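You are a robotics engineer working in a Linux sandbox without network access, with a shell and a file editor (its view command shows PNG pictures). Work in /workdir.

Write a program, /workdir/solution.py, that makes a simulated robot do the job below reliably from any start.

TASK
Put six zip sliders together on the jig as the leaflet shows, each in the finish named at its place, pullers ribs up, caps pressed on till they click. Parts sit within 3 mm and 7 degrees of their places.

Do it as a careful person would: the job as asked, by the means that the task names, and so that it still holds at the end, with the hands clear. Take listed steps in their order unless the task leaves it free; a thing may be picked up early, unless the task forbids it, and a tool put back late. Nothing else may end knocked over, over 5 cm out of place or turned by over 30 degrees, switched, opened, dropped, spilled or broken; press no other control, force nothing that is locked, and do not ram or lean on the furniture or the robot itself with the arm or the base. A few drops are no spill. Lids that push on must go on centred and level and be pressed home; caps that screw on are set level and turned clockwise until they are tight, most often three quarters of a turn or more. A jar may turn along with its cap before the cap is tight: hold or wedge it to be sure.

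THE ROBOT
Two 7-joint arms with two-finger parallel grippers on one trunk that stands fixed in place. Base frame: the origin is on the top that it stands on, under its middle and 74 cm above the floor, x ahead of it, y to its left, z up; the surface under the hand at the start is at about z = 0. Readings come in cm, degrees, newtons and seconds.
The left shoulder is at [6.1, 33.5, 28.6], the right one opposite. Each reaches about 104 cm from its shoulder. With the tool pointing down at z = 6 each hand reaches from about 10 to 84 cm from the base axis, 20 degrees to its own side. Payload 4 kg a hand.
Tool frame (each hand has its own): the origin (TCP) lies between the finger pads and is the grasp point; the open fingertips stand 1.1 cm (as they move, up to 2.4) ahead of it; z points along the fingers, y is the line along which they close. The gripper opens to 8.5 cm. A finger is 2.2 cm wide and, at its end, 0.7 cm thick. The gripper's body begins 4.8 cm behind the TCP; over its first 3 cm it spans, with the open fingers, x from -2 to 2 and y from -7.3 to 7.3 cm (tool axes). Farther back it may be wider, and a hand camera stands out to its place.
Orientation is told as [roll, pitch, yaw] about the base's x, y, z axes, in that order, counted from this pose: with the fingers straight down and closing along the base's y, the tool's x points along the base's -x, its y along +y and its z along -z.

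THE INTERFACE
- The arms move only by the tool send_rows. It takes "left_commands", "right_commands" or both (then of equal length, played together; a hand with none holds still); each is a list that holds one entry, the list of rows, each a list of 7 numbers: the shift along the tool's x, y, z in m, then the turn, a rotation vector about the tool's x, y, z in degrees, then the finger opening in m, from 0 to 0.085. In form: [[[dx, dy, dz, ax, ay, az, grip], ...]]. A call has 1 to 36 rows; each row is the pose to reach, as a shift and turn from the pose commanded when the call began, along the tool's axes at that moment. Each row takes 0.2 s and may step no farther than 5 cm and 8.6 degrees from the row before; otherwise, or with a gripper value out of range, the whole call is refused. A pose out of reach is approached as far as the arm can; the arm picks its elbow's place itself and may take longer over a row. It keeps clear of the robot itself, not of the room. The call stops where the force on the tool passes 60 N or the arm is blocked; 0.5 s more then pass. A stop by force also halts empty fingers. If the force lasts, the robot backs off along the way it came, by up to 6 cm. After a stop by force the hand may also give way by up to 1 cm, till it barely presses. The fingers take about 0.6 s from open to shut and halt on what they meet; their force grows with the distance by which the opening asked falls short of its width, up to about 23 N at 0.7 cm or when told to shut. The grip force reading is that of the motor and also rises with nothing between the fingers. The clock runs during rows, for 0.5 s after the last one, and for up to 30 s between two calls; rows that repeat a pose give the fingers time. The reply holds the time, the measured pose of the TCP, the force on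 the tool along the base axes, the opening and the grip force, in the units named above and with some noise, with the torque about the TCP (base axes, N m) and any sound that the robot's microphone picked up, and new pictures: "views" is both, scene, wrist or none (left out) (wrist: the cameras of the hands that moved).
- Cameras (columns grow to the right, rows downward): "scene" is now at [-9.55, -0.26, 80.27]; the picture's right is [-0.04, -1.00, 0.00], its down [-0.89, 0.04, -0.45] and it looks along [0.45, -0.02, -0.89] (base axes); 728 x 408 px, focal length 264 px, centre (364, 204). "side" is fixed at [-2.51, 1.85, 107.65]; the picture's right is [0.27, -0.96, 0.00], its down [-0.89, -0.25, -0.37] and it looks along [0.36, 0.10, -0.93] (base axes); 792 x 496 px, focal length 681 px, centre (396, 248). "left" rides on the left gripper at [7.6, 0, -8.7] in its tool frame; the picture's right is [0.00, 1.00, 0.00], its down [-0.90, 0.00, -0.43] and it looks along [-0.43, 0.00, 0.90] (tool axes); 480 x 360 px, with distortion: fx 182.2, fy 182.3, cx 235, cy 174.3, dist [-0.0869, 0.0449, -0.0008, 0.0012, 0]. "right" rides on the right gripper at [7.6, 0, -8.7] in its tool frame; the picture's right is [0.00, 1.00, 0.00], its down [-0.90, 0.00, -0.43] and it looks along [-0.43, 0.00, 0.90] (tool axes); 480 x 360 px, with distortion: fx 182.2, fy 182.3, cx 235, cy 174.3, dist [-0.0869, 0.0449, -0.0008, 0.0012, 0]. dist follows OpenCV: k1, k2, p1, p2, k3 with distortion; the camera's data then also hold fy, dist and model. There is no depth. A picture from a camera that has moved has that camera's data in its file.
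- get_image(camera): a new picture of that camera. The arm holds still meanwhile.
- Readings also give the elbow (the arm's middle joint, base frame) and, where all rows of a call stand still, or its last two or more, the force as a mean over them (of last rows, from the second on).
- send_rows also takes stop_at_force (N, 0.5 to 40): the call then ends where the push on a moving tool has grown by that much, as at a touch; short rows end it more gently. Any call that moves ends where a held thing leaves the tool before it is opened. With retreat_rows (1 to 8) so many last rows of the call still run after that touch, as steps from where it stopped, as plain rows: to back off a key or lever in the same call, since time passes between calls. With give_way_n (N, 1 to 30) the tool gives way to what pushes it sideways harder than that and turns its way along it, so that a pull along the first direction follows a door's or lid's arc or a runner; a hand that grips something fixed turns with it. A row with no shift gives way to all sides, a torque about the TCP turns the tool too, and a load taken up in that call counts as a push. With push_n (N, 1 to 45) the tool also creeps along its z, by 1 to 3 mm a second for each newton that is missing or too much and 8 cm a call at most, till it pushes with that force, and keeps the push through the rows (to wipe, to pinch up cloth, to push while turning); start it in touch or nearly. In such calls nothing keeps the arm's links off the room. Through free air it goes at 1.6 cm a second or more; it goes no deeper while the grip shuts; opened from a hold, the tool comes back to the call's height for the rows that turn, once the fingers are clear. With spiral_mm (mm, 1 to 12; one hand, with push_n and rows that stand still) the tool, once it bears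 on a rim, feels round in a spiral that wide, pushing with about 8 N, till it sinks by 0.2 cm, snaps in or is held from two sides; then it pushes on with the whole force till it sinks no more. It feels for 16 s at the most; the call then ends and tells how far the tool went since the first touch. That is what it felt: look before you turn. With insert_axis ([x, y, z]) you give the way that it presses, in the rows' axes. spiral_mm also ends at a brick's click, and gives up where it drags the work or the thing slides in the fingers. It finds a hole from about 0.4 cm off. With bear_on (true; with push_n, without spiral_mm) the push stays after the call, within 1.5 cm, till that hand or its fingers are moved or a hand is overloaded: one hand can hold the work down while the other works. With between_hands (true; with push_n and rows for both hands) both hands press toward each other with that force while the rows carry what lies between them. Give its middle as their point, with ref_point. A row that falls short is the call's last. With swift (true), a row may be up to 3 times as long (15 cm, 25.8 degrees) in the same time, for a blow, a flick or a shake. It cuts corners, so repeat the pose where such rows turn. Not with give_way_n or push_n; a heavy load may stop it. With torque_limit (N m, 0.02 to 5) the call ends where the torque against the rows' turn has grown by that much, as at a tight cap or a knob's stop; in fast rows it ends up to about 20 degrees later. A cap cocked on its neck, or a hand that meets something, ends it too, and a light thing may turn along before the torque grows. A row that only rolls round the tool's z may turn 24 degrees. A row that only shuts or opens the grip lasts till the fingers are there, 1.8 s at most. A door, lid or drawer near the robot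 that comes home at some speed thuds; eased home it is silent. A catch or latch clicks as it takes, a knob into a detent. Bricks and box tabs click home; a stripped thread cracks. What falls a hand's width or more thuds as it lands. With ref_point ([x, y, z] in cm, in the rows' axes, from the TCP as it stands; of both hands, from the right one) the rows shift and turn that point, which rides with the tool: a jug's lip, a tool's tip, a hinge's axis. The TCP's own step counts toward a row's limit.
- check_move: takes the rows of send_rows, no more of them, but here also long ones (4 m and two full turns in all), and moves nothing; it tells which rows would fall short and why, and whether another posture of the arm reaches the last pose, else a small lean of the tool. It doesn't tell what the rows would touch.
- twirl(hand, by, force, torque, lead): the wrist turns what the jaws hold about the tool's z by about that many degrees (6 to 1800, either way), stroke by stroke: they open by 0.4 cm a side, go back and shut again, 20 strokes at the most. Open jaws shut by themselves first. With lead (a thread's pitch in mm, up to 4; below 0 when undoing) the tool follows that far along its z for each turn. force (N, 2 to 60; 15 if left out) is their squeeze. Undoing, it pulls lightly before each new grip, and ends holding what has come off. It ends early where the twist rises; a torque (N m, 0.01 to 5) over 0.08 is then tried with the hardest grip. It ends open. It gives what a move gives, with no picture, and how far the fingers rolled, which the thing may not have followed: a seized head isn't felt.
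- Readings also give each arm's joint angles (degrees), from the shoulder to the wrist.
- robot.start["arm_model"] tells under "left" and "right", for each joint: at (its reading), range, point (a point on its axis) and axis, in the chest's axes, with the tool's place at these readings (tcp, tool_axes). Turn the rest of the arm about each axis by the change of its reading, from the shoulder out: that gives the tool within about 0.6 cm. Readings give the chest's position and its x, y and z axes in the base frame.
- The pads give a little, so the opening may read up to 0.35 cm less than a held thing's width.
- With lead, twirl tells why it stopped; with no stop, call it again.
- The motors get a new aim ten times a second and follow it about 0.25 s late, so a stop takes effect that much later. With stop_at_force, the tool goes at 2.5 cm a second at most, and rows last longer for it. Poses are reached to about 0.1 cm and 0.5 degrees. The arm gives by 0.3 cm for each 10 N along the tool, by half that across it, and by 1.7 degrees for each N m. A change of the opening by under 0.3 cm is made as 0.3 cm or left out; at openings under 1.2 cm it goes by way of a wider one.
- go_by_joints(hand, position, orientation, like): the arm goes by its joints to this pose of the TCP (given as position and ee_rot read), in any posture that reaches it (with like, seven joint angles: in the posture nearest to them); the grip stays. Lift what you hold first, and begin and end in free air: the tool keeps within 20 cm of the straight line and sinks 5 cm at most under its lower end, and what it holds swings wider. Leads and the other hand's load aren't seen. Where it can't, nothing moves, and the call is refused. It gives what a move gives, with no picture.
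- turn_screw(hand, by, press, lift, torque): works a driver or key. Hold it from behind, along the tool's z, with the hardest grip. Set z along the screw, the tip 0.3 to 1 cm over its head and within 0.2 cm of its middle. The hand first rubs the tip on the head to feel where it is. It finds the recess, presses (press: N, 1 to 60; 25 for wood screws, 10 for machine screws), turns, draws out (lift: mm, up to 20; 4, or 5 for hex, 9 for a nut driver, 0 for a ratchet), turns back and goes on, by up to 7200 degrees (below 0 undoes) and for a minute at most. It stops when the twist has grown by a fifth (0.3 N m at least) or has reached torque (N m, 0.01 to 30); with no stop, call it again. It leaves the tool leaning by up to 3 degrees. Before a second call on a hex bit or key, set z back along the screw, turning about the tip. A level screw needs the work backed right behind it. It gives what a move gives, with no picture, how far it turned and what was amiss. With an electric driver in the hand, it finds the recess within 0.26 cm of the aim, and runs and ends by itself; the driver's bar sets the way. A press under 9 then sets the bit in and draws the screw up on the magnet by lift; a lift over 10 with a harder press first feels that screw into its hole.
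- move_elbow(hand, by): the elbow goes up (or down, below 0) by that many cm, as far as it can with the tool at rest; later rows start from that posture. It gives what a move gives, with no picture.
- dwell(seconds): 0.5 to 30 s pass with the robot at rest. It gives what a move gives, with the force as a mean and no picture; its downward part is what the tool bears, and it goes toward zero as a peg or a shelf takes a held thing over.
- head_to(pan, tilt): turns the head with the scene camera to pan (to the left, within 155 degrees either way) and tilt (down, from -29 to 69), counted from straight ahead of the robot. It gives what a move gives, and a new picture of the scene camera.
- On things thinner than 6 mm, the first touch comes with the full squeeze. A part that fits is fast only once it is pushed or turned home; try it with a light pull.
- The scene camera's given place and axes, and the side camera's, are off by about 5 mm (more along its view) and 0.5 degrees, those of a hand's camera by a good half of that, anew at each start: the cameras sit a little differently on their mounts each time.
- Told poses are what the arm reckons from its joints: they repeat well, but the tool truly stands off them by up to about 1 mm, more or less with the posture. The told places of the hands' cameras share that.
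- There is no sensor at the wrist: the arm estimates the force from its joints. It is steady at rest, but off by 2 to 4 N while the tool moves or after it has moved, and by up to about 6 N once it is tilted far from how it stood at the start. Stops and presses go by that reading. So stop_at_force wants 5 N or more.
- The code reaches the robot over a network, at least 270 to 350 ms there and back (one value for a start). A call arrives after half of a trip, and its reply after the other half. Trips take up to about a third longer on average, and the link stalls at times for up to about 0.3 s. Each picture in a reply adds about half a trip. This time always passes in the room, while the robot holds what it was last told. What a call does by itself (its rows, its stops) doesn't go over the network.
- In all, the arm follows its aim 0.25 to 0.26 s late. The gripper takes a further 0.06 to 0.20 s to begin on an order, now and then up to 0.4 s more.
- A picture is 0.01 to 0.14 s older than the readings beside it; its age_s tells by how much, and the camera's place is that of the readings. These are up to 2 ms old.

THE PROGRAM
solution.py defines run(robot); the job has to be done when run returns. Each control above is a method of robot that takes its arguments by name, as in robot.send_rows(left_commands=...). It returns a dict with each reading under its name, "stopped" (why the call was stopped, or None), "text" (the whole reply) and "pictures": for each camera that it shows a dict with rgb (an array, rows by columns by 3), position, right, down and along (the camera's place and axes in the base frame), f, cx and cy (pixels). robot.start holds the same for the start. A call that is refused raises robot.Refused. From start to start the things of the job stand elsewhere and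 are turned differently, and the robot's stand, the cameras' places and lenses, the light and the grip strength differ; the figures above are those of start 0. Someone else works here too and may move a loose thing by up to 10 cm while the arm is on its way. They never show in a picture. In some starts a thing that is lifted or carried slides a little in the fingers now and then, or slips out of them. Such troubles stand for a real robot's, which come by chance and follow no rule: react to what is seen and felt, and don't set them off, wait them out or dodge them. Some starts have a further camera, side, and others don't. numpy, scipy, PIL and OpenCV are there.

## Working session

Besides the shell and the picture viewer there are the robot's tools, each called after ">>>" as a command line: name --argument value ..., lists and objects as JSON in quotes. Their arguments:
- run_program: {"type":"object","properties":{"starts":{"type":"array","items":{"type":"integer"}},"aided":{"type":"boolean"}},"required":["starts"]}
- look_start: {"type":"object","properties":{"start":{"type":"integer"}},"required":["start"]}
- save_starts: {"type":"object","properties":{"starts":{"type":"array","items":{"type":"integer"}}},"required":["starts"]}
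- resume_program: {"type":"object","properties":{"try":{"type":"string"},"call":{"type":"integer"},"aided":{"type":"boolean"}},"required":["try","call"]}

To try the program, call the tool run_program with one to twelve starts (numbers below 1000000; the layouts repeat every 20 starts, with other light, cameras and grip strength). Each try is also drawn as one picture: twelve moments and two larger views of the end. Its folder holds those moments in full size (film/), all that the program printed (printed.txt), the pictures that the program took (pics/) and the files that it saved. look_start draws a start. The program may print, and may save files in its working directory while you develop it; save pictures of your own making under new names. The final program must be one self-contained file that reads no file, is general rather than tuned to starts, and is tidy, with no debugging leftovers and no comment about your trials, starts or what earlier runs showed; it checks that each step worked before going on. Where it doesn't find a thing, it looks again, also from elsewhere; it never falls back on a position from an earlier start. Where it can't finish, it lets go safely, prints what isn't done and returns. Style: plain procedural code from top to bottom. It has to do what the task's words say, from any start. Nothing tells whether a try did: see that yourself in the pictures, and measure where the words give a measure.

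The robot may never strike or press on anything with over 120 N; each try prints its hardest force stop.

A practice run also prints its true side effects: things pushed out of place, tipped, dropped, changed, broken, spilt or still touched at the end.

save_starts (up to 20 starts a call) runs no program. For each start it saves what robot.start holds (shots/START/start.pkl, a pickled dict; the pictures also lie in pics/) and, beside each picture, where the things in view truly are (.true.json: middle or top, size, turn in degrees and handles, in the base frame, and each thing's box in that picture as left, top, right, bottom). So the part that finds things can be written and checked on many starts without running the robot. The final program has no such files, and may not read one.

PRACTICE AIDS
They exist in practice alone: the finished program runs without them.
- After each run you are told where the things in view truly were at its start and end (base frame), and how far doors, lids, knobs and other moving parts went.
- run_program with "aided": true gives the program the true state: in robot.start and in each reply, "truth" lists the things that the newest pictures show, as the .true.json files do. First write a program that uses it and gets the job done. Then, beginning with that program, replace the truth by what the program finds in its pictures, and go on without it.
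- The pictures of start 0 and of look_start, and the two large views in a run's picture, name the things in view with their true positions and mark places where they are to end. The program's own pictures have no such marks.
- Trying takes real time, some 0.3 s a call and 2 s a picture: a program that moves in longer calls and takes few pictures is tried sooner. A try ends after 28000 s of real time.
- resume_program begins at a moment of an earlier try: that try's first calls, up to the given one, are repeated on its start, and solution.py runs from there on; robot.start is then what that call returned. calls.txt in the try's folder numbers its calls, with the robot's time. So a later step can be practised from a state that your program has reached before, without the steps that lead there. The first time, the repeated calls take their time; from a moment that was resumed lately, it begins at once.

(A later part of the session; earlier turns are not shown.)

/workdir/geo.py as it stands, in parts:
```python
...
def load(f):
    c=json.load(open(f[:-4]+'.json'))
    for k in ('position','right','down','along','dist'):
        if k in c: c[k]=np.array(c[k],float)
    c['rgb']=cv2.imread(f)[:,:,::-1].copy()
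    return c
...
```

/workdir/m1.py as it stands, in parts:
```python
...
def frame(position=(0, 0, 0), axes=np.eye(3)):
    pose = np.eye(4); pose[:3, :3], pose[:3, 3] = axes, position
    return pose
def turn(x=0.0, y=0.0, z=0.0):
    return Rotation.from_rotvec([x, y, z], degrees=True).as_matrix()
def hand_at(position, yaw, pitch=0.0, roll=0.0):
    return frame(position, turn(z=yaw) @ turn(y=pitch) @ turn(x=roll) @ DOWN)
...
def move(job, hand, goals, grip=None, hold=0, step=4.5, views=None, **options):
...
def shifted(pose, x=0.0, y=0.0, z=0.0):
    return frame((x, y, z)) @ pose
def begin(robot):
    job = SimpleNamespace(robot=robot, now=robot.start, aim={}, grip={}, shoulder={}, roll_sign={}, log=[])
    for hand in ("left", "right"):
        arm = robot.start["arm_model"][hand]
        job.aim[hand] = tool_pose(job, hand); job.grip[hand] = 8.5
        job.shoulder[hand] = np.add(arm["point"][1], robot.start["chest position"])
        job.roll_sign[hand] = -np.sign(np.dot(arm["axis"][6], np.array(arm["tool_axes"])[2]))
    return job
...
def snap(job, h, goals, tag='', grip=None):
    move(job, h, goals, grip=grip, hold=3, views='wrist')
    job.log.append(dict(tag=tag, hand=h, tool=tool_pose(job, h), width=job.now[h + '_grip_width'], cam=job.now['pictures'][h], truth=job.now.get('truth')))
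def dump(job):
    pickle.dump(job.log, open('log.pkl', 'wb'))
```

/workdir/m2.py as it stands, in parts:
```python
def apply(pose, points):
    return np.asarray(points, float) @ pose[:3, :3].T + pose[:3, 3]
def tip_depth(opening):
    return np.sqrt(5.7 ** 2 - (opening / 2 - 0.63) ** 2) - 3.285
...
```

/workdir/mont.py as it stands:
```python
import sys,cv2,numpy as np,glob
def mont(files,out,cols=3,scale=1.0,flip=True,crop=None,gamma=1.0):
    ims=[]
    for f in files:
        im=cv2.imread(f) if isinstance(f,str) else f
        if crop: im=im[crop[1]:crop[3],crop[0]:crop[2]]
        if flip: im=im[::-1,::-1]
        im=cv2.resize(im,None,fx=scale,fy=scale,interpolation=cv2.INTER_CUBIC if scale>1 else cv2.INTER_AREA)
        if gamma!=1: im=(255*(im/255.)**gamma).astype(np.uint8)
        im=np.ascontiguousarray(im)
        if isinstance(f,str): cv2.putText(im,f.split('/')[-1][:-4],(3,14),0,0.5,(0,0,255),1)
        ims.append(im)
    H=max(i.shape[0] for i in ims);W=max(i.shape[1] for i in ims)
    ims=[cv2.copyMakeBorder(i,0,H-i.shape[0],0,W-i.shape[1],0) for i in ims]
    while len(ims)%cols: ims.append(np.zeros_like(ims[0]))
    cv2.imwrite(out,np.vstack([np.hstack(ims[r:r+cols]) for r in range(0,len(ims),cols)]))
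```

View /workdir/v/a.png

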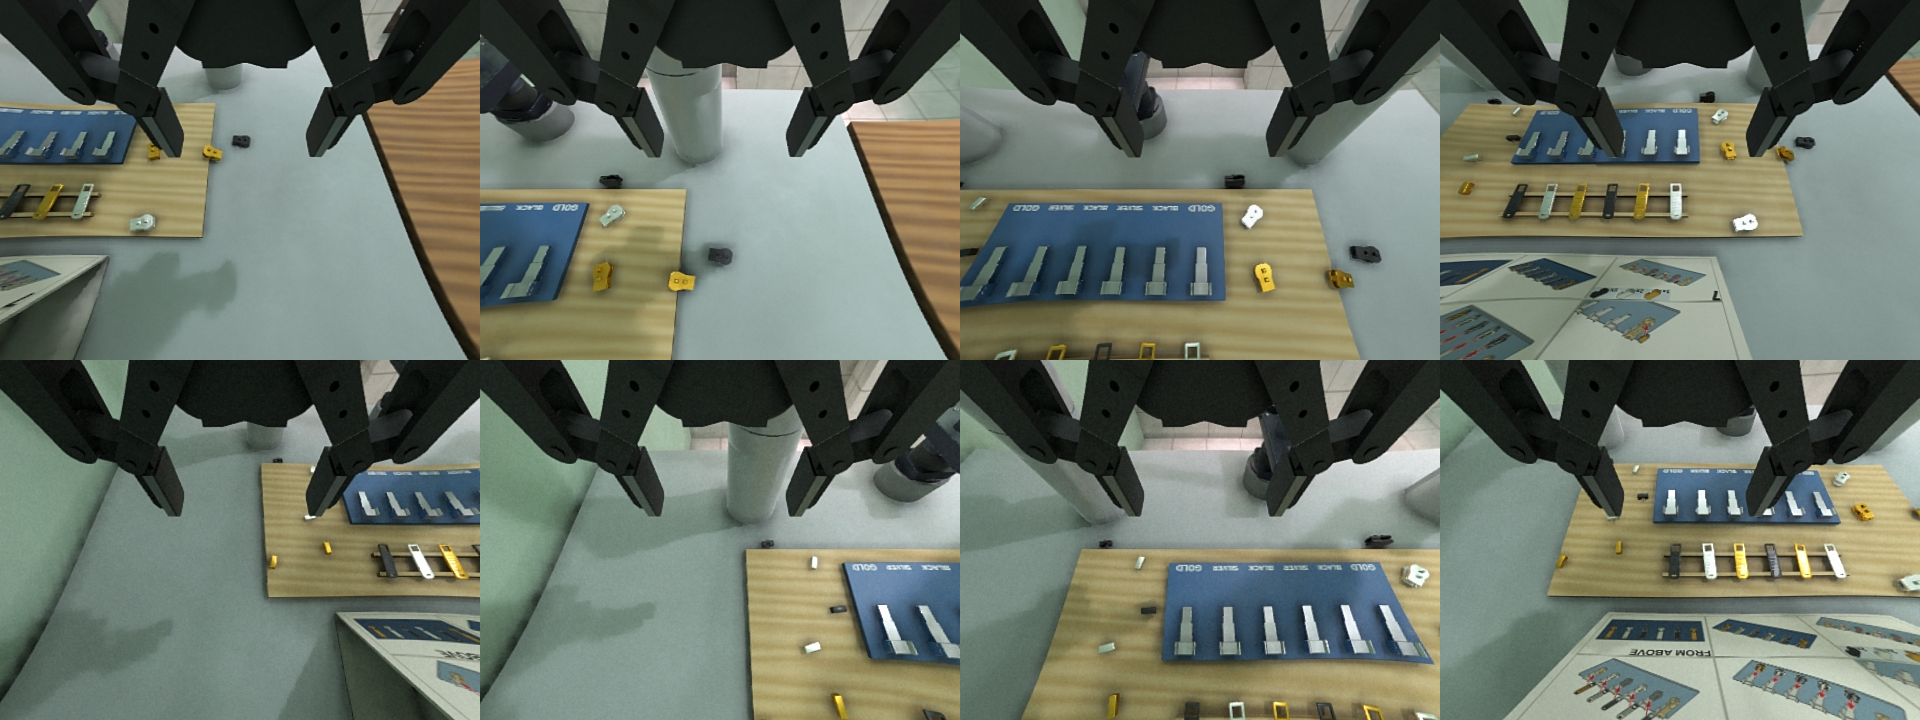

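View /workdir/v/b.png

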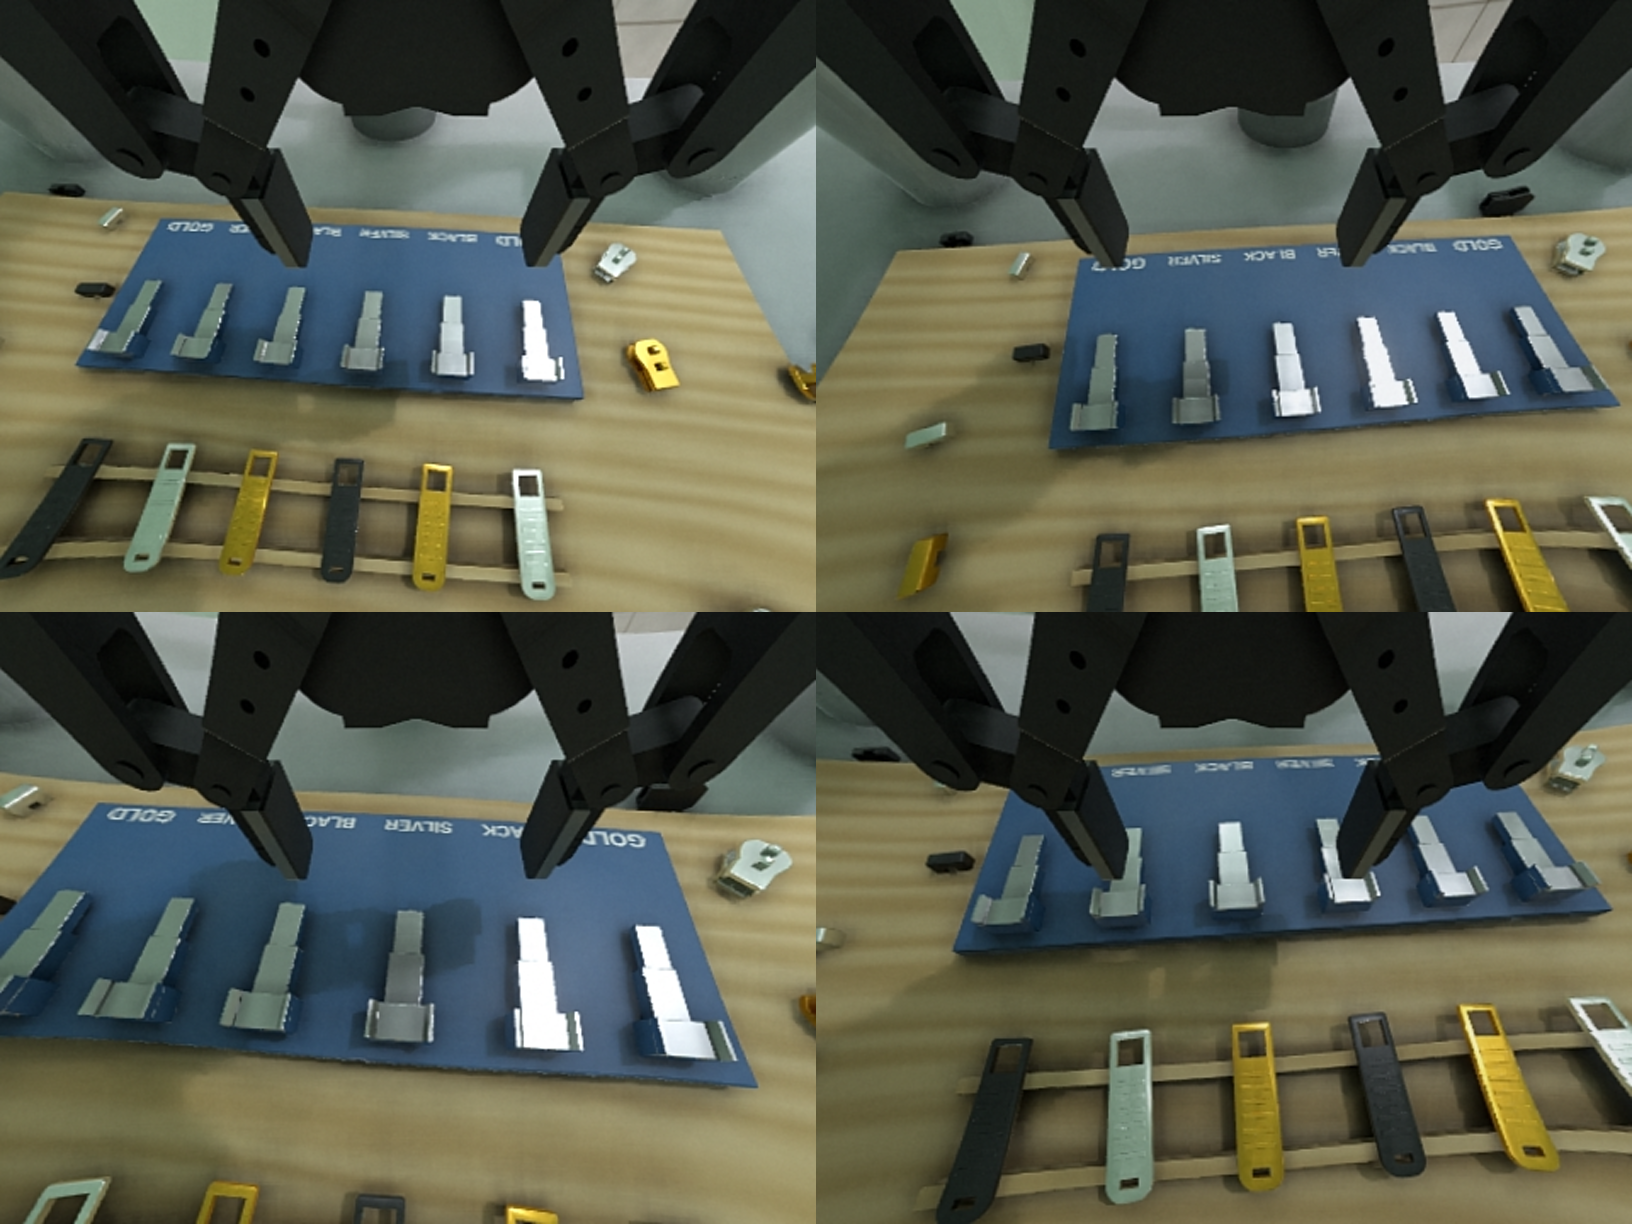

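```bash
cd /workdir && cat > e7.py <<'EOF'
def tr(job,name,near):
    T=[t for t in job.now.get('truth',[]) if name in t['name']]
    if not T: return None
    t=min(T,key=lambda t:np.linalg.norm(np.subtract(t['centre'][:2],near[:2])))
    return t['name'],t['centre'],t['yaw'],t['tilt']
def sh(job,h,tag):
    r=job.now
    print(tag, r['time'], r[h + '_position'], r[h + '_ee_rot'], 'F', r[h + '_contact_force'], 'w', r[h + '_grip_width'], r[h + '_grasp_force'], [l[:160] for l in r['text'].split('\n') if not l.startswith(('left_','right_','time','chest','head','left joints','right joints'))] or '')
def run(robot):
    job=begin(robot)
    cx,cy=27.8,-1.5; py=cy+14
    job.jig=frame([cx,cy,1.9])
    park={'left':hand_at([36,48,28],200),'right':hand_at([36,-48,28],160)}
    for h in park: move(job,h,[shifted(job.aim[h],z=3),park[h]])
    h='left'
    B=frame([29.5,21.1,0.9],turn(z=12))
    G=hand_at(apply(B,[1.4,0,2.41+0.15]),192)
    snap(job,h,[shifted(G,z=6),shifted(G,z=3)],'pre',grip=3.6); sh(job,h,'pre')
    snap(job,h,[G],'at'); sh(job,h,'at')
    move(job,h,[G],grip=0,hold=5); sh(job,h,'shut')
    snap(job,h,[shifted(G,z=3.5)],'lift'); sh(job,h,'lift'); print(tr(job,'gold slider body',G[:3,3]))
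    P=hand_at([cx-1.7+1.4,py,1.9+2.56],180)
    snap(job,h,[shifted(P,x=-3.2,z=2.5),shifted(P,x=-3.2,z=0.3)],'over'); sh(job,h,'over'); print(tr(job,'gold slider body',P[:3,3]))
    for z in (0.15,0.05,-0.05,-0.15):
        move(job,h,[shifted(P,x=-3.2,z=z)],hold=3); sh(job,h,'down %s'%z)
    for x in (-2.4,-2.0,-1.5,-1.0,-0.5,-0.2,0.0,0.2):
        (snap if x in(-2.4,0.2) else lambda j,h,g,t:move(j,h,g,hold=3))(job,h,[shifted(P,x=x,z=-0.1)],'slide'); sh(job,h,'slide %s'%x)
    print(tr(job,'gold slider body',P[:3,3]))
    move(job,h,[shifted(P,x=0.1,z=-0.05)],grip=3.2,hold=4); sh(job,h,'open')
    snap(job,h,[shifted(P,z=3)],'after'); print(tr(job,'gold slider body',P[:3,3]))
    snap(job,h,[shifted(P,x=-6,z=3)],'after',grip=3.2)
    # puller
    U=frame([39.5,6.2,1.8],turn(z=-3))
    G=hand_at(apply(U,[0.45,0,2.41-0.05]),177)
    snap(job,h,[shifted(job.aim[h],z=1),shifted(G,z=3)],'pre',grip=3.0); sh(job,h,'pre')
    move(job,h,[G],hold=2); sh(job,h,'at')
    move(job,h,[G],grip=0,hold=5); sh(job,h,'shut')
    snap(job,h,[shifted(G,z=3.5)],'lift'); sh(job,h,'lift'); print(tr(job,'gold slider puller',G[:3,3]))
    # bar centre (puller x=-1.47?) between the lugs
    P=hand_at([cx-1.7-0.24+2.865+0.45,py,1.9+1.1+2.36],180)
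    snap(job,h,[shifted(P,z=2.5),shifted(P,z=0.9)],'over'); sh(job,h,'over'); print(tr(job,'gold slider puller',P[:3,3]))
    dump(job)
EOF
cat m1.py m2.py e7.py > solution.py; cat cal_pul.py | head -30
```

```text
from dev2 import *
from mont import mont
import pickle,sys
def make(P):
    o=mirror([(-3,P['w0']),(2.3,P['w1']),(2.75,P['w2']),(3.0,P['w3'])])
    return prism('p',o,0,P['h'],holes=[rect(P['a0'],P['a1'],-P['aw'],P['aw']),rect(P['b0'],P['b1'],-P['bw'],P['bw'])])+[]
P=dict(w0=.85,w1=.85,w2=.7,w3=.35,h=.3,a0=-2.7,a1=-1.6,aw=.58,b0=2.3,b1=2.6,bw=.35)
views=[]
f=sorted(glob.glob('runs/004_start9/pics/*left.png'))[1:]
for a,y,yaw in zip(f[4:7],(-14.6,-4.1,-4.1),(-2,-1,-1)): views.append([pinhole(load(a)),frame([39.5,y,1.8],turn([0,0,yaw]))])
views.append([pinhole(load(f[6])),frame([39.5,-9.15,1.8],turn([0,0,3]))])
for v in views:
    box=boxof(v[0],make(P),v[1],18);v[1]=shift_search(v[0],make(P),v[1],box,0.45,7);v.append(box)
joint(make,P,[],views,6,wide=6,extra=1.5,step=0.05,dofs=(0,1,2),s=3)
for v in views:v[2]=boxof(v[0],make(P),v[1],8)
free=list(P)
joint(make,P,free,views,5,wide=4,extra=1.0,step=0.04,dofs=(0,1,2,5),rs=15,s=3)
joint(make,P,free,views,5,wide=2.5,step=0.02,dofs=(0,1,2,5),rs=15,s=4)
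report(views)
def rails(T):
    F=[]
    for x in(-1.35,2.0): F+=prism('r',rect(x-.25,x+.25,-3,3),-.9,0)
    return F
ims=[]
for c,T,b in views[:3]:
    b=boxof(c,make(P),T,20);im=wire(c,make(P),T,b,4);ims.append(wire(c,rails(T),T,b,4,im,(255,255,0)))
mont(ims,'v/b.png',cols=3)
```

```bash
cd /workdir && ls runs/003_start16/pics runs/004_start9/pics runs/002_start0/pics | grep -v json | tr '\n' ' '
```

```text
runs/002_start0/pics: 000_left.png 000_right.png 000_scene.png 000_side.png 002_right.png 004_right.png 007_right.png 009_right.png 012_right.png 014_right.png 016_right.png 019_right.png 021_right.png 024_right.png 027_right.png 029_right.png 031_right.png 032_scene.png  runs/003_start16/pics: 000_left.png 000_right.png 000_scene.png 000_side.png 003_right.png 006_right.png 008_right.png 011_right.png 013_right.png 015_right.png 018_right.png 020_right.png 023_right.png 025_right.png 028_right.png 030_right.png 033_right.png 035_right.png 037_right.png 040_right.png 042_right.png 045_right.png 051_right.png 056_right.png 061_right.png 066_right.png 071_right.png 076_right.png 081_right.png  runs/004_start9/pics: 000_left.png 000_right.png 000_scene.png 000_side.png 009_right.png 015_right.png 020_right.png 026_right.png 031_right.png 038_right.png 044_right.png 050_right.png 057_right.png 062_right.png 074_left.png 081_left.png 085_left.png 092_left.png 098_left.png 104_left.png 110_left.png 115_left.png 
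```

>>> run_program --starts '[9]' --aided true

```text
start 9: the program ran to its end; ended at 63 s after 29 calls; force stops 0; side effects: none; picture: runs/008_start9/film.png
truly, at the start (base frame, cm): gold slider body middle [29.5, 21.1, 1.7], turned -78.0 degrees; gold slider puller middle [39.5, 6.2, 1.9], turned -93.0 degrees; black slider body middle [26.6, 37.3, 0.8], turned 172.0 degrees; black slider puller middle [39.5, -14.6, 1.9], turned -92.0 degrees; silver slider body middle [43.1, 22.2, 1.7], turned -168.0 degrees; silver slider puller middle [39.5, 11.6, 1.9], turned -88.0 degrees; black slider body middle [14.2, 18.1, 1.1], turned 88.0 degrees; black slider puller middle [39.5, 1.2, 1.9], turned -89.0 degrees; silver slider body middle [20.9, 20.3, 1.7], turned -132.0 degrees; silver slider puller middle [39.5, -9.1, 1.9], turned -87.0 degrees; gold slider body middle [30.0, 32.2, 1.5], turned -6.0 degrees; gold slider puller middle [39.5, -4.1, 1.9], turned -91.0 degrees; gold slider cap middle [37.0, -24.1, 1.3], turned -83.0 degrees; black slider cap middle [14.8, -30.6, 0.5], turned 26.0 degrees; silver slider cap middle [30.9, -26.2, 1.3], turned 15.0 degrees; black slider cap middle [26.0, -21.2, 1.3], turned -176.0 degrees
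truly, at the end (base frame, cm): gold slider body middle [26.0, 12.5, 2.7], turned -90.0 degrees; gold slider puller middle [28.6, 12.5, 3.2], turned -90.0 degrees; black slider body middle [26.6, 37.3, 0.8], turned 172.0 degrees; black slider puller middle [39.5, -14.6, 1.9], turned -92.0 degrees; silver slider body middle [43.1, 22.2, 1.7], turned -168.0 degrees; silver slider puller middle [39.5, 11.6, 1.9], turned -88.0 degrees; black slider body middle [14.2, 18.1, 1.1], turned 88.0 degrees; black slider puller middle [39.5, 1.2, 1.9], turned -89.0 degrees; silver slider body middle [20.9, 20.3, 1.7], turned -132.0 degrees; silver slider puller middle [39.5, -9.1, 1.9], turned -87.0 degrees; gold slider body middle [30.0, 32.2, 1.5], turned -6.0 degrees; gold slider puller middle [39.5, -4.1, 1.9], turned -91.0 degrees; gold slider cap middle [37.0, -24.1, 1.3], turned -83.0 degrees; black slider cap middle [14.8, -30.6, 0.5], turned 26.0 degrees; silver slider cap middle [30.9, -26.2, 1.3], turned 15.0 degrees; black slider cap middle [26.0, -21.2, 1.3], turned -176.0 degrees
pre 17.8 [30.84, 21.35, 6.5] [0.0, -0.2, -168.0] F [-0.4, -0.1, 1.4] w 3.64 0.0 
at 19.6 [30.82, 21.35, 3.45] [0.0, -0.2, -168.0] F [0.7, 1.0, 1.5] w 3.64 0.0 
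shut 22.3 [30.83, 21.35, 3.45] [0.0, -0.1, -168.0] F [0.7, 0.9, 1.5] w 1.71 36.4 
lift 24.0 [30.89, 21.33, 6.94] [0.0, -0.1, -168.0] F [0.3, 0.5, 0.2] w 1.71 36.8 
('gold slider body', [29.6, 21.1, 5.2], -78.0, 0)
over 26.4 [24.26, 12.5, 4.85] [-0.1, -0.1, -179.7] F [0.6, 0.5, -1.2] w 1.71 36.9 
('gold slider body', [22.9, 12.5, 3.1], -90.0, 0)
down 0.15 28.2 [24.27, 12.5, 4.66] [-0.1, -0.1, -179.7] F [0.4, 1.1, -0.4] w 1.71 37.3 
down 0.05 29.9 [24.3, 12.47, 4.52] [-0.1, -0.1, -179.7] F [0.7, 0.1, 0.0] w 1.71 36.5 
down -0.05 31.6 [24.31, 12.45, 4.48] [-0.1, -0.2, -179.7] F [1.6, 0.1, 2.6] w 1.71 36.7 
down -0.15 33.2 [24.3, 12.45, 4.48] [-0.1, -0.2, -179.7] F [1.4, 0.3, 3.9] w 1.71 36.9 
slide -2.4 34.9 [25.02, 12.49, 4.47] [-0.1, -0.3, -179.8] F [-2.4, 2.4, 5.0] w 1.71 37.4 
slide -2.0 36.7 [25.45, 12.45, 4.47] [-0.1, -0.3, -179.7] F [-0.9, 1.2, 4.5] w 1.71 36.9 
slide -1.5 38.4 [25.92, 12.52, 4.47] [-0.1, -0.3, -179.7] F [-0.6, -0.1, 4.4] w 1.71 36.7 
slide -1.0 40.1 [26.46, 12.48, 4.45] [-0.1, -0.3, -179.7] F [-1.8, 0.2, 4.5] w 1.71 37.1 
slide -0.5 41.8 [26.94, 12.47, 4.45] [-0.1, -0.3, -179.7] F [-1.6, 0.3, 4.2] w 1.71 36.5 
slide -0.2 43.5 [27.18, 12.51, 4.44] [-0.1, -0.3, -179.8] F [-1.3, -0.3, 4.4] w 1.71 36.8 
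slide 0.0 45.1 [27.39, 12.49, 4.47] [-0.1, -0.3, -179.8] F [-0.5, -0.2, 4.3] w 1.71 37.3 
slide 0.2 46.8 [27.4, 12.5, 4.47] [0.0, -0.4, -180.0] F [-4.7, -1.5, 5.2] w 1.71 36.6 
('gold slider body', [26.0, 12.5, 2.7], -90.0, 0)
open 48.8 [27.61, 12.49, 4.42] [-0.1, 0.1, -180.0] F [0.3, 1.0, -0.2] w 3.25 0.0 
('gold slider body', [26.0, 12.5, 2.7], -90.0, 0)
pre 55.5 [39.98, 6.21, 7.12] [0.1, -0.1, 177.3] F [0.3, 1.0, 0.8] w 2.97 0.0 
at 57.1 [40.0, 6.14, 4.18] [0.1, -0.1, 177.3] F [-0.3, 0.2, 0.1] w 2.97 0.0 
shut 59.6 [40.01, 6.13, 4.21] [0.1, 0.0, 176.8] F [-0.5, 0.2, 1.1] w 1.68 36.7 
lift 61.3 [39.94, 6.18, 7.72] [0.1, 0.0, 176.8] F [0.3, 0.1, -0.1] w 1.68 37.0 
('gold slider puller', [39.5, 6.2, 5.4], -93.0, 0)
over 63.1 [29.14, 12.46, 6.27] [0.0, -0.2, -179.9] F [-0.3, 0.6, 0.7] w 0.0 29.6 ['stopped in row 6 (left hand): the held thing left the tool; the commanded pose is now the measured one']
('gold slider puller', [28.6, 12.5, 3.2], -90.0, 0)
```

```bash
cd /workdir && cat > lv.py <<'EOF'
import sys,pickle,numpy as np,cv2
from mont import mont
L=[e for e in pickle.load(open(sys.argv[1]+'/log.pkl','rb')) if 'cam' in e]
sel=eval(sys.argv[2]) if len(sys.argv)>2 else range(len(L))
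crop=eval(sys.argv[3]) if len(sys.argv)>3 else (140,90,340,280)
sc=float(sys.argv[4]) if len(sys.argv)>4 else 2
cols=int(sys.argv[5]) if len(sys.argv)>5 else 4
ims=[]
for i in sel:
    im=L[i]['cam']['rgb'][crop[1]:crop[3],crop[0]:crop[2],::-1][::-1,::-1]
    im=cv2.resize(np.ascontiguousarray(im),None,fx=sc,fy=sc,interpolation=cv2.INTER_CUBIC)
    im=(255*(im/255.)**0.75).astype(np.uint8)
    t=L[i]['tag']; cv2.putText(im,'%d %s'%(i,t if isinstance(t,str) else t[0]),(3,16),0,0.55,(0,0,255),2)
    ims.append(im)
mont(ims,'v/a.png',cols=cols,flip=False)
EOF
python3 lv.py runs/008_start9 "range(11)" "(150,80,330,270)" 2.3 4; cat runs/008_start9/calls.txt | tail -5
```

```text
25 55.5 s send_rows
26 57.1 s send_rows
27 59.6 s send_rows
28 61.3 s send_rows
29 63.1 s send_rows
```

View /workdir/v/a.png

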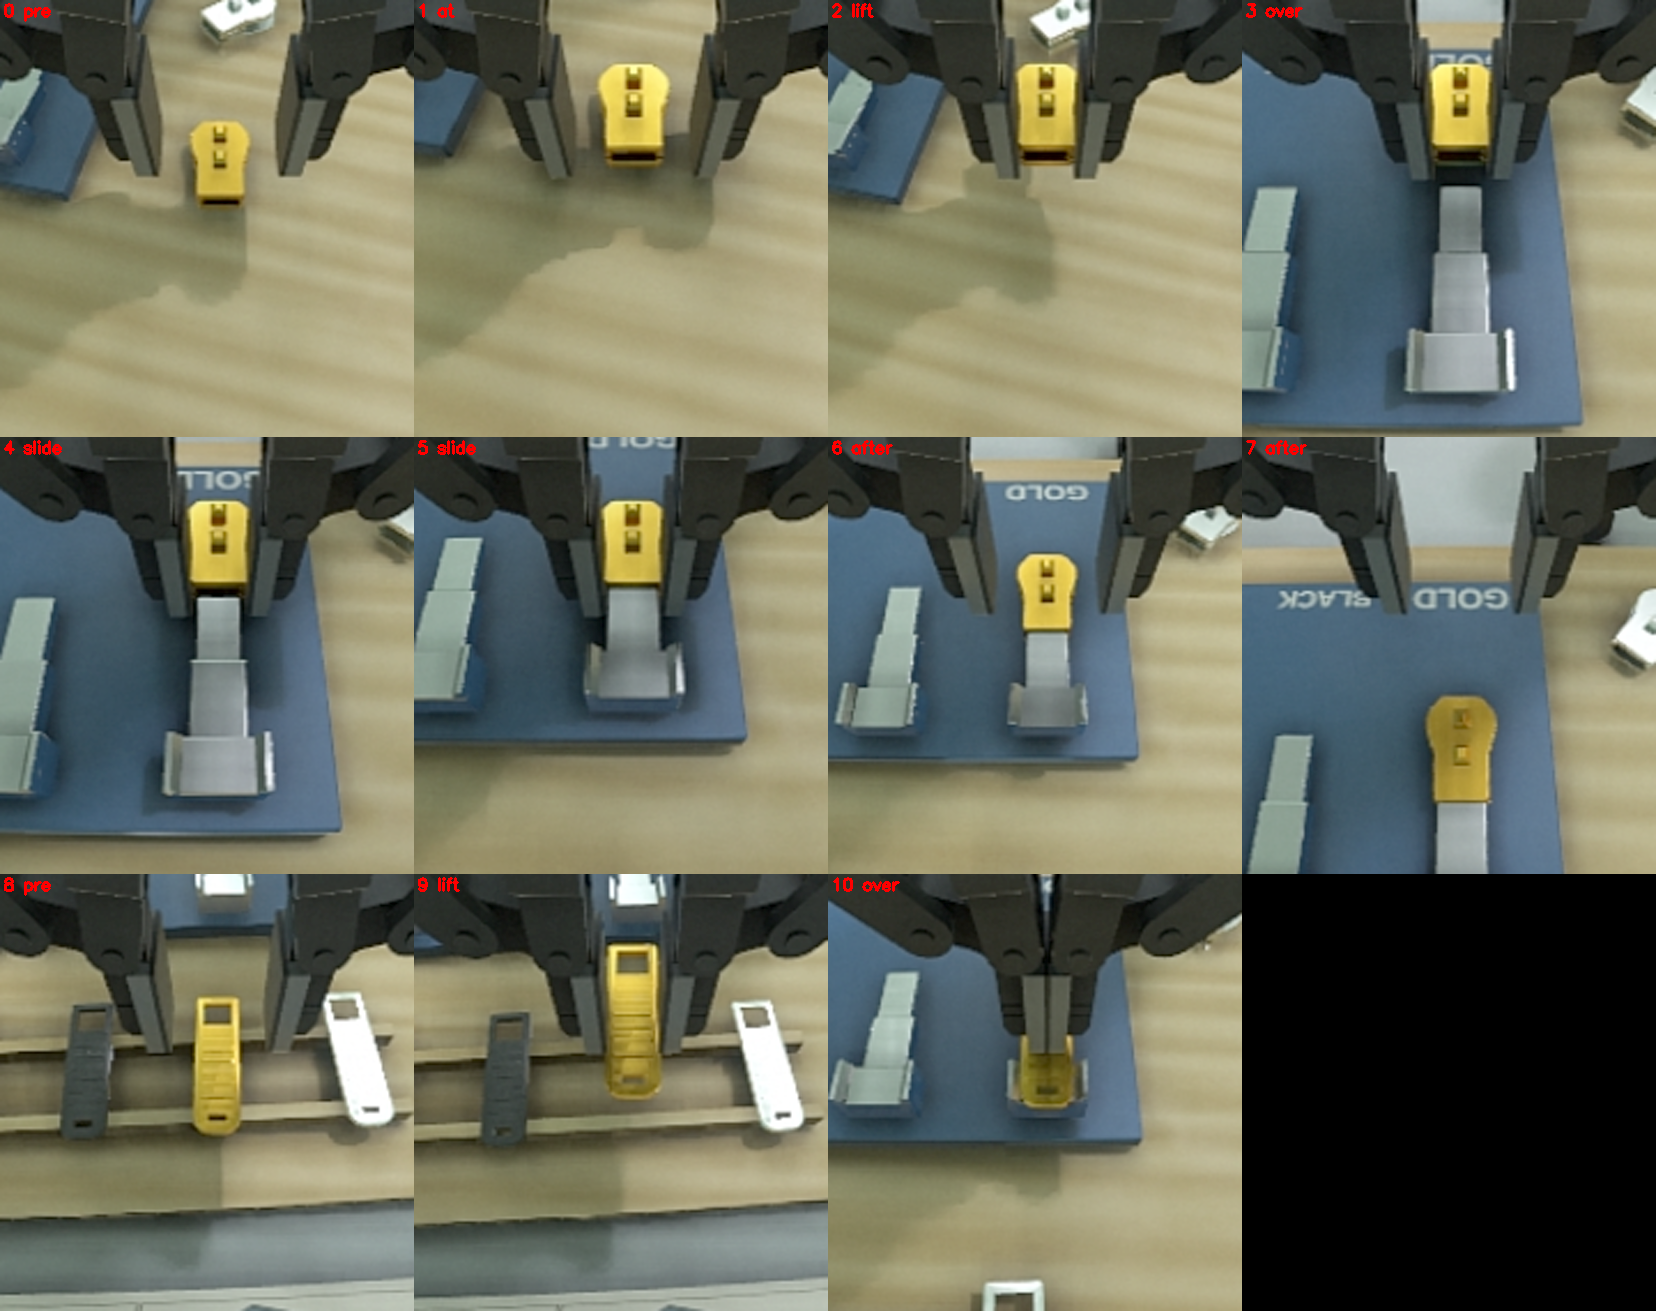

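```bash
cd /workdir && sed -n '1,9p' e7.py > e0.py && tail -2 e0.py && sed -i '$d' e0.py && cat > e8.py <<'EOF'
def run(robot):
    job=begin(robot)
    cx,cy=27.8,-1.5; py=cy+14
    job.jig=frame([cx,cy,1.9])
    park={'left':hand_at([36,48,28],200),'right':hand_at([36,-48,28],160)}
    for h in park: move(job,h,[shifted(job.aim[h],z=3),park[h]])
    h='left'
    for (y,yaw),depth,grip in zip(((11.6,2),(6.2,-3),(1.2,1),(-4.1,-1),(-9.1,3),(-14.6,-2)),(0,0,0.2,0.2,0.5,-0.1),(0,1.3,0,1.3,0,0)):
        U=frame([39.5,y,1.8],turn(z=yaw))
        G=hand_at(apply(U,[0.45,0,2.41-depth]),180+yaw)
        move(job,h,[shifted(G,z=4),shifted(G,z=1),G],grip=3.0,hold=2)
        move(job,h,[G],grip=grip,hold=5); sh(job,h,'shut %s %s'%(depth,grip))
        for k in range(3):
            snap(job,h,[shifted(G,z=3),shifted(G,x=-9,z=3),shifted(G,x=-9,z=2),shifted(G,z=3),shifted(G,z=1)],'hold')
            print('  ',job.now[h+'_position'],job.now[h+'_grip_width'],tr(job,'puller',G[:3,3]),job.now['stopped'])
            if job.now['stopped']: break
        move(job,h,[shifted(G,z=0.1)],hold=2); move(job,h,[shifted(G,z=0.1)],grip=3.0,hold=3); move(job,h,[shifted(G,z=4)])
    dump(job)
EOF
cat e0.py | tail -3; cat m1.py m2.py e0.py e8.py > solution.py; python3 -m py_compile solution.py
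```

```text
    print(tag, r['time'], r[h + '_position'], r[h + '_ee_rot'], 'F', r[h + '_contact_force'], 'w', r[h + '_grip_width'], r[h + '_grasp_force'], [l[:160] for l in r['text'].split('\n') if not l.startswith(('left_','right_','time','chest','head','left joints','right joints'))] or '')
def run(robot):
def sh(job,h,tag):
    r=job.now
    print(tag, r['time'], r[h + '_position'], r[h + '_ee_rot'], 'F', r[h + '_contact_force'], 'w', r[h + '_grip_width'], r[h + '_grasp_force'], [l[:160] for l in r['text'].split('\n') if not l.startswith(('left_','right_','time','chest','head','left joints','right joints'))] or '')
```

>>> run_program --starts '[9]' --aided true

```text
start 9: the program ran to its end; ended at 105 s after 46 calls; force stops 0; side effects: none; picture: runs/009_start9/film.png
truly, at the start (base frame, cm): gold slider body middle [29.5, 21.1, 1.7], turned -78.0 degrees; gold slider puller middle [39.5, 6.2, 1.9], turned -93.0 degrees; black slider body middle [26.6, 37.3, 0.8], turned 172.0 degrees; black slider puller middle [39.5, -14.6, 1.9], turned -92.0 degrees; silver slider body middle [43.1, 22.2, 1.7], turned -168.0 degrees; silver slider puller middle [39.5, 11.6, 1.9], turned -88.0 degrees; black slider body middle [14.2, 18.1, 1.1], turned 88.0 degrees; black slider puller middle [39.5, 1.2, 1.9], turned -89.0 degrees; silver slider body middle [20.9, 20.3, 1.7], turned -132.0 degrees; silver slider puller middle [39.5, -9.1, 1.9], turned -87.0 degrees; gold slider body middle [30.0, 32.2, 1.5], turned -6.0 degrees; gold slider puller middle [39.5, -4.1, 1.9], turned -91.0 degrees; gold slider cap middle [37.0, -24.1, 1.3], turned -83.0 degrees; black slider cap middle [14.8, -30.6, 0.5], turned 26.0 degrees; silver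 slider cap middle [30.9, -26.2, 1.3], turned 15.0 degrees; black slider cap middle [26.0, -21.2, 1.3], turned -176.0 degrees
truly, at the end (base frame, cm): gold slider body middle [29.5, 21.1, 1.7], turned -78.0 degrees; gold slider puller middle [39.6, 6.5, 1.9], turned -93.0 degrees; black slider body middle [26.6, 37.3, 0.8], turned 172.0 degrees; black slider puller middle [39.6, -14.5, 1.9], turned -92.0 degrees; silver slider body middle [43.1, 22.2, 1.7], turned -168.0 degrees; silver slider puller middle [39.5, 11.1, 1.9], turned -84.0 degrees; black slider body middle [14.2, 18.1, 1.1], turned 88.0 degrees; black slider puller middle [39.5, 1.2, 1.9], turned -89.0 degrees; silver slider body middle [20.9, 20.3, 1.7], turned -132.0 degrees; silver slider puller middle [39.6, -9.1, 1.9], turned -87.0 degrees; gold slider body middle [30.0, 32.2, 1.5], turned -6.0 degrees; gold slider puller middle [39.5, -4.1, 1.9], turned -91.0 degrees; gold slider cap middle [37.0, -24.1, 1.3], turned -83.0 degrees; black slider cap middle [14.8, -30.6, 0.5], turned 26.0 degrees; silver slider cap middle [30.9, -26.2, 1.3], turned 15.0 degrees; black slider cap middle [26.0, -21.2, 1.3], turned -176.0 degrees
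shut 0 0 20.7 [40.04, 11.56, 4.43] [0.0, 0.2, -178.1] F [0.9, 0.3, 5.3] w 0.0 27.2 
   [36.42, 11.66, 7.22] 0.0 ('silver slider puller', [39.5, 11.5, 1.9], -88.0, 0) stopped in row 2 (left hand): the held thing left the tool; the commanded pose is now the measured one
shut 0 1.3 31.0 [39.94, 6.22, 4.2] [0.2, -0.1, 177.2] F [0.2, 0.4, 0.4] w 1.68 17.7 
   [36.64, 6.17, 7.17] 1.29 ('gold slider puller', [39.5, 6.4, 1.9], -93.0, 0) stopped in row 2 (left hand): the held thing left the tool; the commanded pose is now the measured one
shut 0.2 0 42.2 [39.94, 1.18, 4.01] [0.1, 0.0, -179.2] F [-0.6, 0.0, 0.8] w 1.71 36.4 
   [39.94, 1.21, 5.01] 1.71 ('black slider puller', [39.5, 1.2, 2.9], -89.0, 0) None
   [39.91, 1.21, 5.04] 1.68 ('black slider puller', [39.5, 1.2, 3.0], -89.0, 0) None
   [39.97, 1.25, 5.04] 1.68 ('black slider puller', [39.6, 1.2, 3.0], -89.0, 0) None
shut 0.2 1.3 60.6 [39.96, -4.08, 4.03] [0.2, 0.0, 179.0] F [-0.5, 1.1, 0.1] w 1.68 18.1 
   [39.92, -4.11, 5.06] 1.68 ('gold slider puller', [39.5, -4.1, 3.0], -91.0, 0) None
   [39.9, -4.12, 5.06] 1.68 ('gold slider puller', [39.5, -4.1, 3.0], -91.0, 0) None
   [39.93, -4.08, 5.09] 1.68 ('gold slider puller', [39.5, -4.1, 3.0], -91.0, 0) None
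shut 0.5 0 79.1 [39.94, -9.12, 3.75] [0.1, 0.0, -176.9] F [0.7, -0.2, 1.1] w 1.68 36.3 
   [39.98, -9.01, 4.76] 1.68 ('silver slider puller', [39.6, -9.0, 2.9], -87.0, 0) None
   [40.0, -9.06, 4.76] 1.68 ('silver slider puller', [39.6, -9.1, 2.9], -87.0, 0) None
   [39.98, -9.06, 4.74] 1.68 ('silver slider puller', [39.6, -9.1, 2.9], -87.0, 0) None
shut -0.1 0 98.2 [39.93, -14.62, 4.43] [0.1, -0.1, 177.9] F [-1.7, 0.2, 3.6] w 0.0 26.4 
   [36.44, -14.59, 7.32] 0.0 ('black slider puller', [39.5, -14.6, 1.9], -92.0, 0) stopped in row 2 (left hand): the held thing left the tool; the commanded pose is now the measured one
```

```bash
cd /workdir && cat > e9.py <<'EOF'
def corner_grip(point,yaw,pitch,width):
    R=hand_at((0,0,0),yaw,pitch)[:3,:3]
    c=min(([s*1.1,0,tip_depth(width)] for s in(-1,1)),key=lambda c:(R@c)[2])
    return frame(np.array(point)-R@c,R)
def run(robot):
    job=begin(robot)
    cx,cy=27.73,-1.5; py=cy+14
    job.jig=frame([cx,cy,1.9])
    park={'left':hand_at([36,48,28],200),'right':hand_at([36,-48,28],160)}
    for h in park: move(job,h,[shifted(job.aim[h],z=3),park[h]])
    h='left'
    B=frame([29.5,21.1,0.9],turn(z=12))
    G=hand_at(apply(B,[1.4,0,2.41+0.15]),192)
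    move(job,h,[shifted(G,z=6),shifted(G,z=3),G],grip=3.6,hold=2)
    move(job,h,[G],grip=0,hold=3); sh(job,h,'shut')
    P=hand_at([cx-1.7+1.4,py,1.9+2.56],180)
    move(job,h,[shifted(G,z=3.5),shifted(P,x=-3.0,z=3),shifted(P,x=-3.0,z=0.3)],hold=2)
    move(job,h,[shifted(P,x=-3.0,z=-0.1),shifted(P,x=0.2,z=-0.1)],step=0.4,hold=2); sh(job,h,'in')
    move(job,h,[shifted(P,z=-0.05)],hold=1); move(job,h,[shifted(P,z=-0.05)],grip=3.0,hold=2); sh(job,h,'open')
    U=frame([39.5,6.2,1.8],turn(z=-3))
    G=corner_grip(apply(U,[0.85,0,-0.35]),177,-15,1.7); print(G[:3,2])
    snap(job,h,[shifted(job.aim[h],z=3),shifted(G,z=3)],'pre',grip=3.0); sh(job,h,'pre')
    move(job,h,[G],hold=2); sh(job,h,'at')
    move(job,h,[G],grip=0,hold=3); sh(job,h,'shut')
    snap(job,h,[shifted(G,z=3)],'lift'); sh(job,h,'lift'); print(tr(job,'gold slider puller',G[:3,3]))
    P=corner_grip([cx+0.925+0.85,py,1.9+1.1-0.35],180,-15,1.7)
    snap(job,h,[shifted(P,z=2.5),shifted(P,z=0.9)],'over'); sh(job,h,'over'); print(tr(job,'gold slider puller',P[:3,3]))
    for z in (0.3,0.1,0,-0.1):
        move(job,h,[shifted(P,z=z)],hold=3); sh(job,h,'down %s'%z)
    snap(job,h,[shifted(P,z=0.05)],'set')
    move(job,h,[shifted(P,z=0.05)],grip=2.8,hold=2); sh(job,h,'open')
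    snap(job,h,[shifted(P,z=2),hand_at([cx-6,py,6.5],180)],'after'); print(tr(job,'gold slider puller',P[:3,3]),tr(job,'gold slider body',P[:3,3]))
    move(job,h,[hand_at([36,30,20],180),park[h]])
    h='right'
    G=hand_at([37.0,-24.1,0.9+2.41+0.2],187)
    snap(job,h,[shifted(G,z=6),shifted(G,z=2)],'pre',grip=2.4); sh(job,h,'pre')
    move(job,h,[G],hold=2); sh(job,h,'at')
    move(job,h,[G],grip=0,hold=3); sh(job,h,'shut')
    snap(job,h,[shifted(G,z=4)],'lift'); sh(job,h,'lift'); print(tr(job,'gold slider cap',G[:3,3]))
    P=hand_at([cx-1.7-0.24,py,1.9+1.1+2.41+0.2],180)
    snap(job,h,[shifted(P,z=2.5),shifted(P,z=0.9)],'over'); sh(job,h,'over'); print(tr(job,'gold slider cap',P[:3,3]))
    for z in (0.6,0.45,0.3,0.15,0,-0.15,-0.3,-0.5):
        move(job,h,[shifted(P,z=z)],hold=3); sh(job,h,'down %s'%z)
    snap(job,h,[shifted(P,z=0.2)],'set'); print(tr(job,'gold slider cap',P[:3,3]))
    move(job,h,[shifted(P,z=0.2)],grip=2.0,hold=2); sh(job,h,'open')
    snap(job,h,[shifted(P,z=2)],'after'); print(tr(job,'gold slider cap',P[:3,3]))
    move(job,h,[shifted(P,z=2)],grip=0,hold=2)
    for z in (0.9,0.7,0.55,0.4,0.25,0.1,-0.1,-0.3):
        move(job,h,[shifted(P,z=z)],hold=3); sh(job,h,'press %s'%z)
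    snap(job,h,[shifted(P,z=2),hand_at([cx-6,py,6.5],180)],'after',grip=0); print(tr(job,'gold slider cap',P[:3,3]),tr(job,'gold slider puller',P[:3,3]),tr(job,'gold slider body',P[:3,3]))
    snap(job,h,[hand_at([cx-1.5,py,6.0],90)],'after',grip=6)
    dump(job)
EOF
cat m1.py m2.py e0.py e9.py > solution.py; python3 -m py_compile solution.py
```

```text
(no output)
```

>>> run_program --starts '[9]' --aided true

```text
start 9: the program ran to its end; ended at 110 s after 50 calls; force stops 0; side effects: none; picture: runs/010_start9/film.png
truly, at the start (base frame, cm): gold slider body middle [29.5, 21.1, 1.7], turned -78.0 degrees; gold slider puller middle [39.5, 6.2, 1.9], turned -93.0 degrees; black slider body middle [26.6, 37.3, 0.8], turned 172.0 degrees; black slider puller middle [39.5, -14.6, 1.9], turned -92.0 degrees; silver slider body middle [43.1, 22.2, 1.7], turned -168.0 degrees; silver slider puller middle [39.5, 11.6, 1.9], turned -88.0 degrees; black slider body middle [14.2, 18.1, 1.1], turned 88.0 degrees; black slider puller middle [39.5, 1.2, 1.9], turned -89.0 degrees; silver slider body middle [20.9, 20.3, 1.7], turned -132.0 degrees; silver slider puller middle [39.5, -9.1, 1.9], turned -87.0 degrees; gold slider body middle [30.0, 32.2, 1.5], turned -6.0 degrees; gold slider puller middle [39.5, -4.1, 1.9], turned -91.0 degrees; gold slider cap middle [37.0, -24.1, 1.3], turned -83.0 degrees; black slider cap middle [14.8, -30.6, 0.5], turned 26.0 degrees; silver slider cap middle [30.9, -26.2, 1.3], turned 15.0 degrees; black slider cap middle [26.0, -21.2, 1.3], turned -176.0 degrees
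truly, at the end (base frame, cm): gold slider body middle [30.4, 19.6, 1.7], turned -92.0 degrees; gold slider puller middle [28.4, 12.4, 3.0], turned -89.0 degrees; black slider body middle [26.6, 37.3, 0.8], turned 172.0 degrees; black slider puller middle [39.5, -14.6, 1.9], turned -92.0 degrees; silver slider body middle [43.1, 22.2, 1.7], turned -168.0 degrees; silver slider puller middle [39.5, 11.6, 1.9], turned -88.0 degrees; black slider body middle [14.2, 18.1, 1.1], turned 88.0 degrees; black slider puller middle [39.5, 1.2, 1.9], turned -89.0 degrees; silver slider body middle [20.9, 20.3, 1.7], turned -132.0 degrees; silver slider puller middle [39.5, -9.1, 1.9], turned -87.0 degrees; gold slider body middle [30.0, 32.2, 1.5], turned -5.0 degrees; gold slider puller middle [39.5, -4.1, 1.9], turned -91.0 degrees; gold slider cap middle [25.4, 12.4, 2.9], turned -89.0 degrees; black slider cap middle [14.8, -30.6, 0.5], turned 26.0 degrees; silver slider cap middle [30.9, -26.2, 1.3], turned 15.0 degrees; black slider cap middle [26.0, -21.2, 1.3], turned -176.0 degrees
2.6] w 1.68 36.4 
down -0.1 47.0 [29.08, 12.53, 5.3] [0.0, -14.8, 179.9] F [1.0, 0.0, 4.9] w 1.68 36.3 
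open 50.5 [29.09, 12.53, 5.3] [0.0, -14.9, 179.9] F [1.2, -0.3, 2.0] w 2.8 0.1 
('gold slider puller', [28.7, 12.5, 3.1], -90.0, 4) ('gold slider body', [30.4, 19.6, 1.7], -92.0, 0)
pre 60.0 [36.91, -24.12, 5.49] [0.2, 0.0, -172.6] F [0.6, 1.2, 1.6] w 2.41 0.0 
at 61.6 [36.95, -24.09, 3.53] [0.2, 0.0, -172.6] F [0.6, 0.2, 0.2] w 2.41 0.1 
shut 63.5 [36.96, -24.09, 3.54] [0.2, 0.0, -172.6] F [0.6, 0.2, 0.2] w 0.92 36.7 
lift 65.2 [36.97, -24.11, 7.49] [0.2, 0.0, -172.6] F [1.0, 1.5, 0.9] w 0.92 36.7 
('gold slider cap', [37.0, -24.1, 5.3], -83.0, 0)
over 68.8 [25.65, 12.46, 6.47] [0.0, 0.3, -179.6] F [0.0, 1.3, 0.5] w 0.92 36.8 
('gold slider cap', [25.7, 12.5, 4.3], -90.0, 0)
down 0.6 70.7 [25.64, 12.46, 6.16] [0.0, 0.3, -179.6] F [1.9, 0.9, 0.9] w 0.92 36.8 
down 0.45 72.4 [25.65, 12.44, 6.03] [0.0, 0.3, -179.6] F [1.2, 0.5, 0.3] w 0.92 37.2 
down 0.3 74.0 [25.64, 12.47, 5.8] [0.0, 0.3, -179.6] F [1.1, 0.9, 1.9] w 0.92 36.9 
down 0.15 75.8 [25.63, 12.45, 5.72] [0.0, 0.3, -179.6] F [0.8, 0.9, 2.1] w 0.92 37.0 
down 0 77.4 [25.66, 12.46, 5.59] [0.0, 0.3, -179.6] F [1.3, 0.7, 0.8] w 0.92 35.9 
down -0.15 79.1 [25.64, 12.47, 5.45] [-0.1, 0.3, -179.6] F [1.0, 0.7, 2.1] w 0.92 36.8 
down -0.3 80.8 [25.64, 12.47, 5.44] [0.0, 0.4, -179.6] F [0.6, -0.3, 5.1] w 0.92 37.1 
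down -0.5 82.5 [25.64, 12.49, 5.42] [0.0, 0.4, -179.6] F [0.0, -1.6, 9.1] w 0.92 36.9 
('gold slider cap', [25.7, 12.4, 3.6], -90.0, 0)
open 86.0 [25.63, 12.42, 5.77] [0.0, 0.3, -179.6] F [0.2, 0.8, 0.4] w 1.96 0.1 
('gold slider cap', [25.6, 12.4, 3.0], -89.0, 28)
press 0.9 91.4 [25.63, 12.4, 6.46] [0.0, 0.2, -179.6] F [0.2, 0.2, 1.5] w 0.0 29.9 
press 0.7 93.1 [25.63, 12.43, 6.21] [0.0, 0.2, -179.6] F [0.8, 0.6, 1.3] w 0.0 28.5 
press 0.55 95.0 [25.64, 12.44, 6.16] [0.0, 0.3, -179.6] F [1.1, 0.9, 2.3] w 0.0 26.8 
press 0.4 96.6 [25.74, 12.44, 6.13] [0.0, 0.4, -179.6] F [2.1, 0.5, 4.4] w 0.0 27.2 
press 0.25 98.3 [25.84, 12.46, 6.06] [-0.1, 0.5, -179.7] F [2.4, -0.3, 5.9] w 0.0 26.6 
press 0.1 100.0 [25.77, 12.46, 5.92] [-0.1, 0.5, -179.7] F [2.3, 0.5, 7.6] w 0.0 26.7 
press -0.1 101.6 [25.76, 12.48, 5.92] [0.0, 0.4, -179.6] F [1.3, -0.2, 10.2] w 0.0 26.5 
press -0.3 103.3 [25.74, 12.49, 5.91] [-0.2, 0.5, -179.6] F [0.7, -0.3, 13.4] w 0.0 26.7 
('gold slider cap', [25.4, 12.4, 2.9], -89.0, 41) ('gold slider puller', [28.4, 12.4, 3.0], -89.0, 4) ('gold slider body', [30.4, 19.6, 1.7], -92.0, 0)
```

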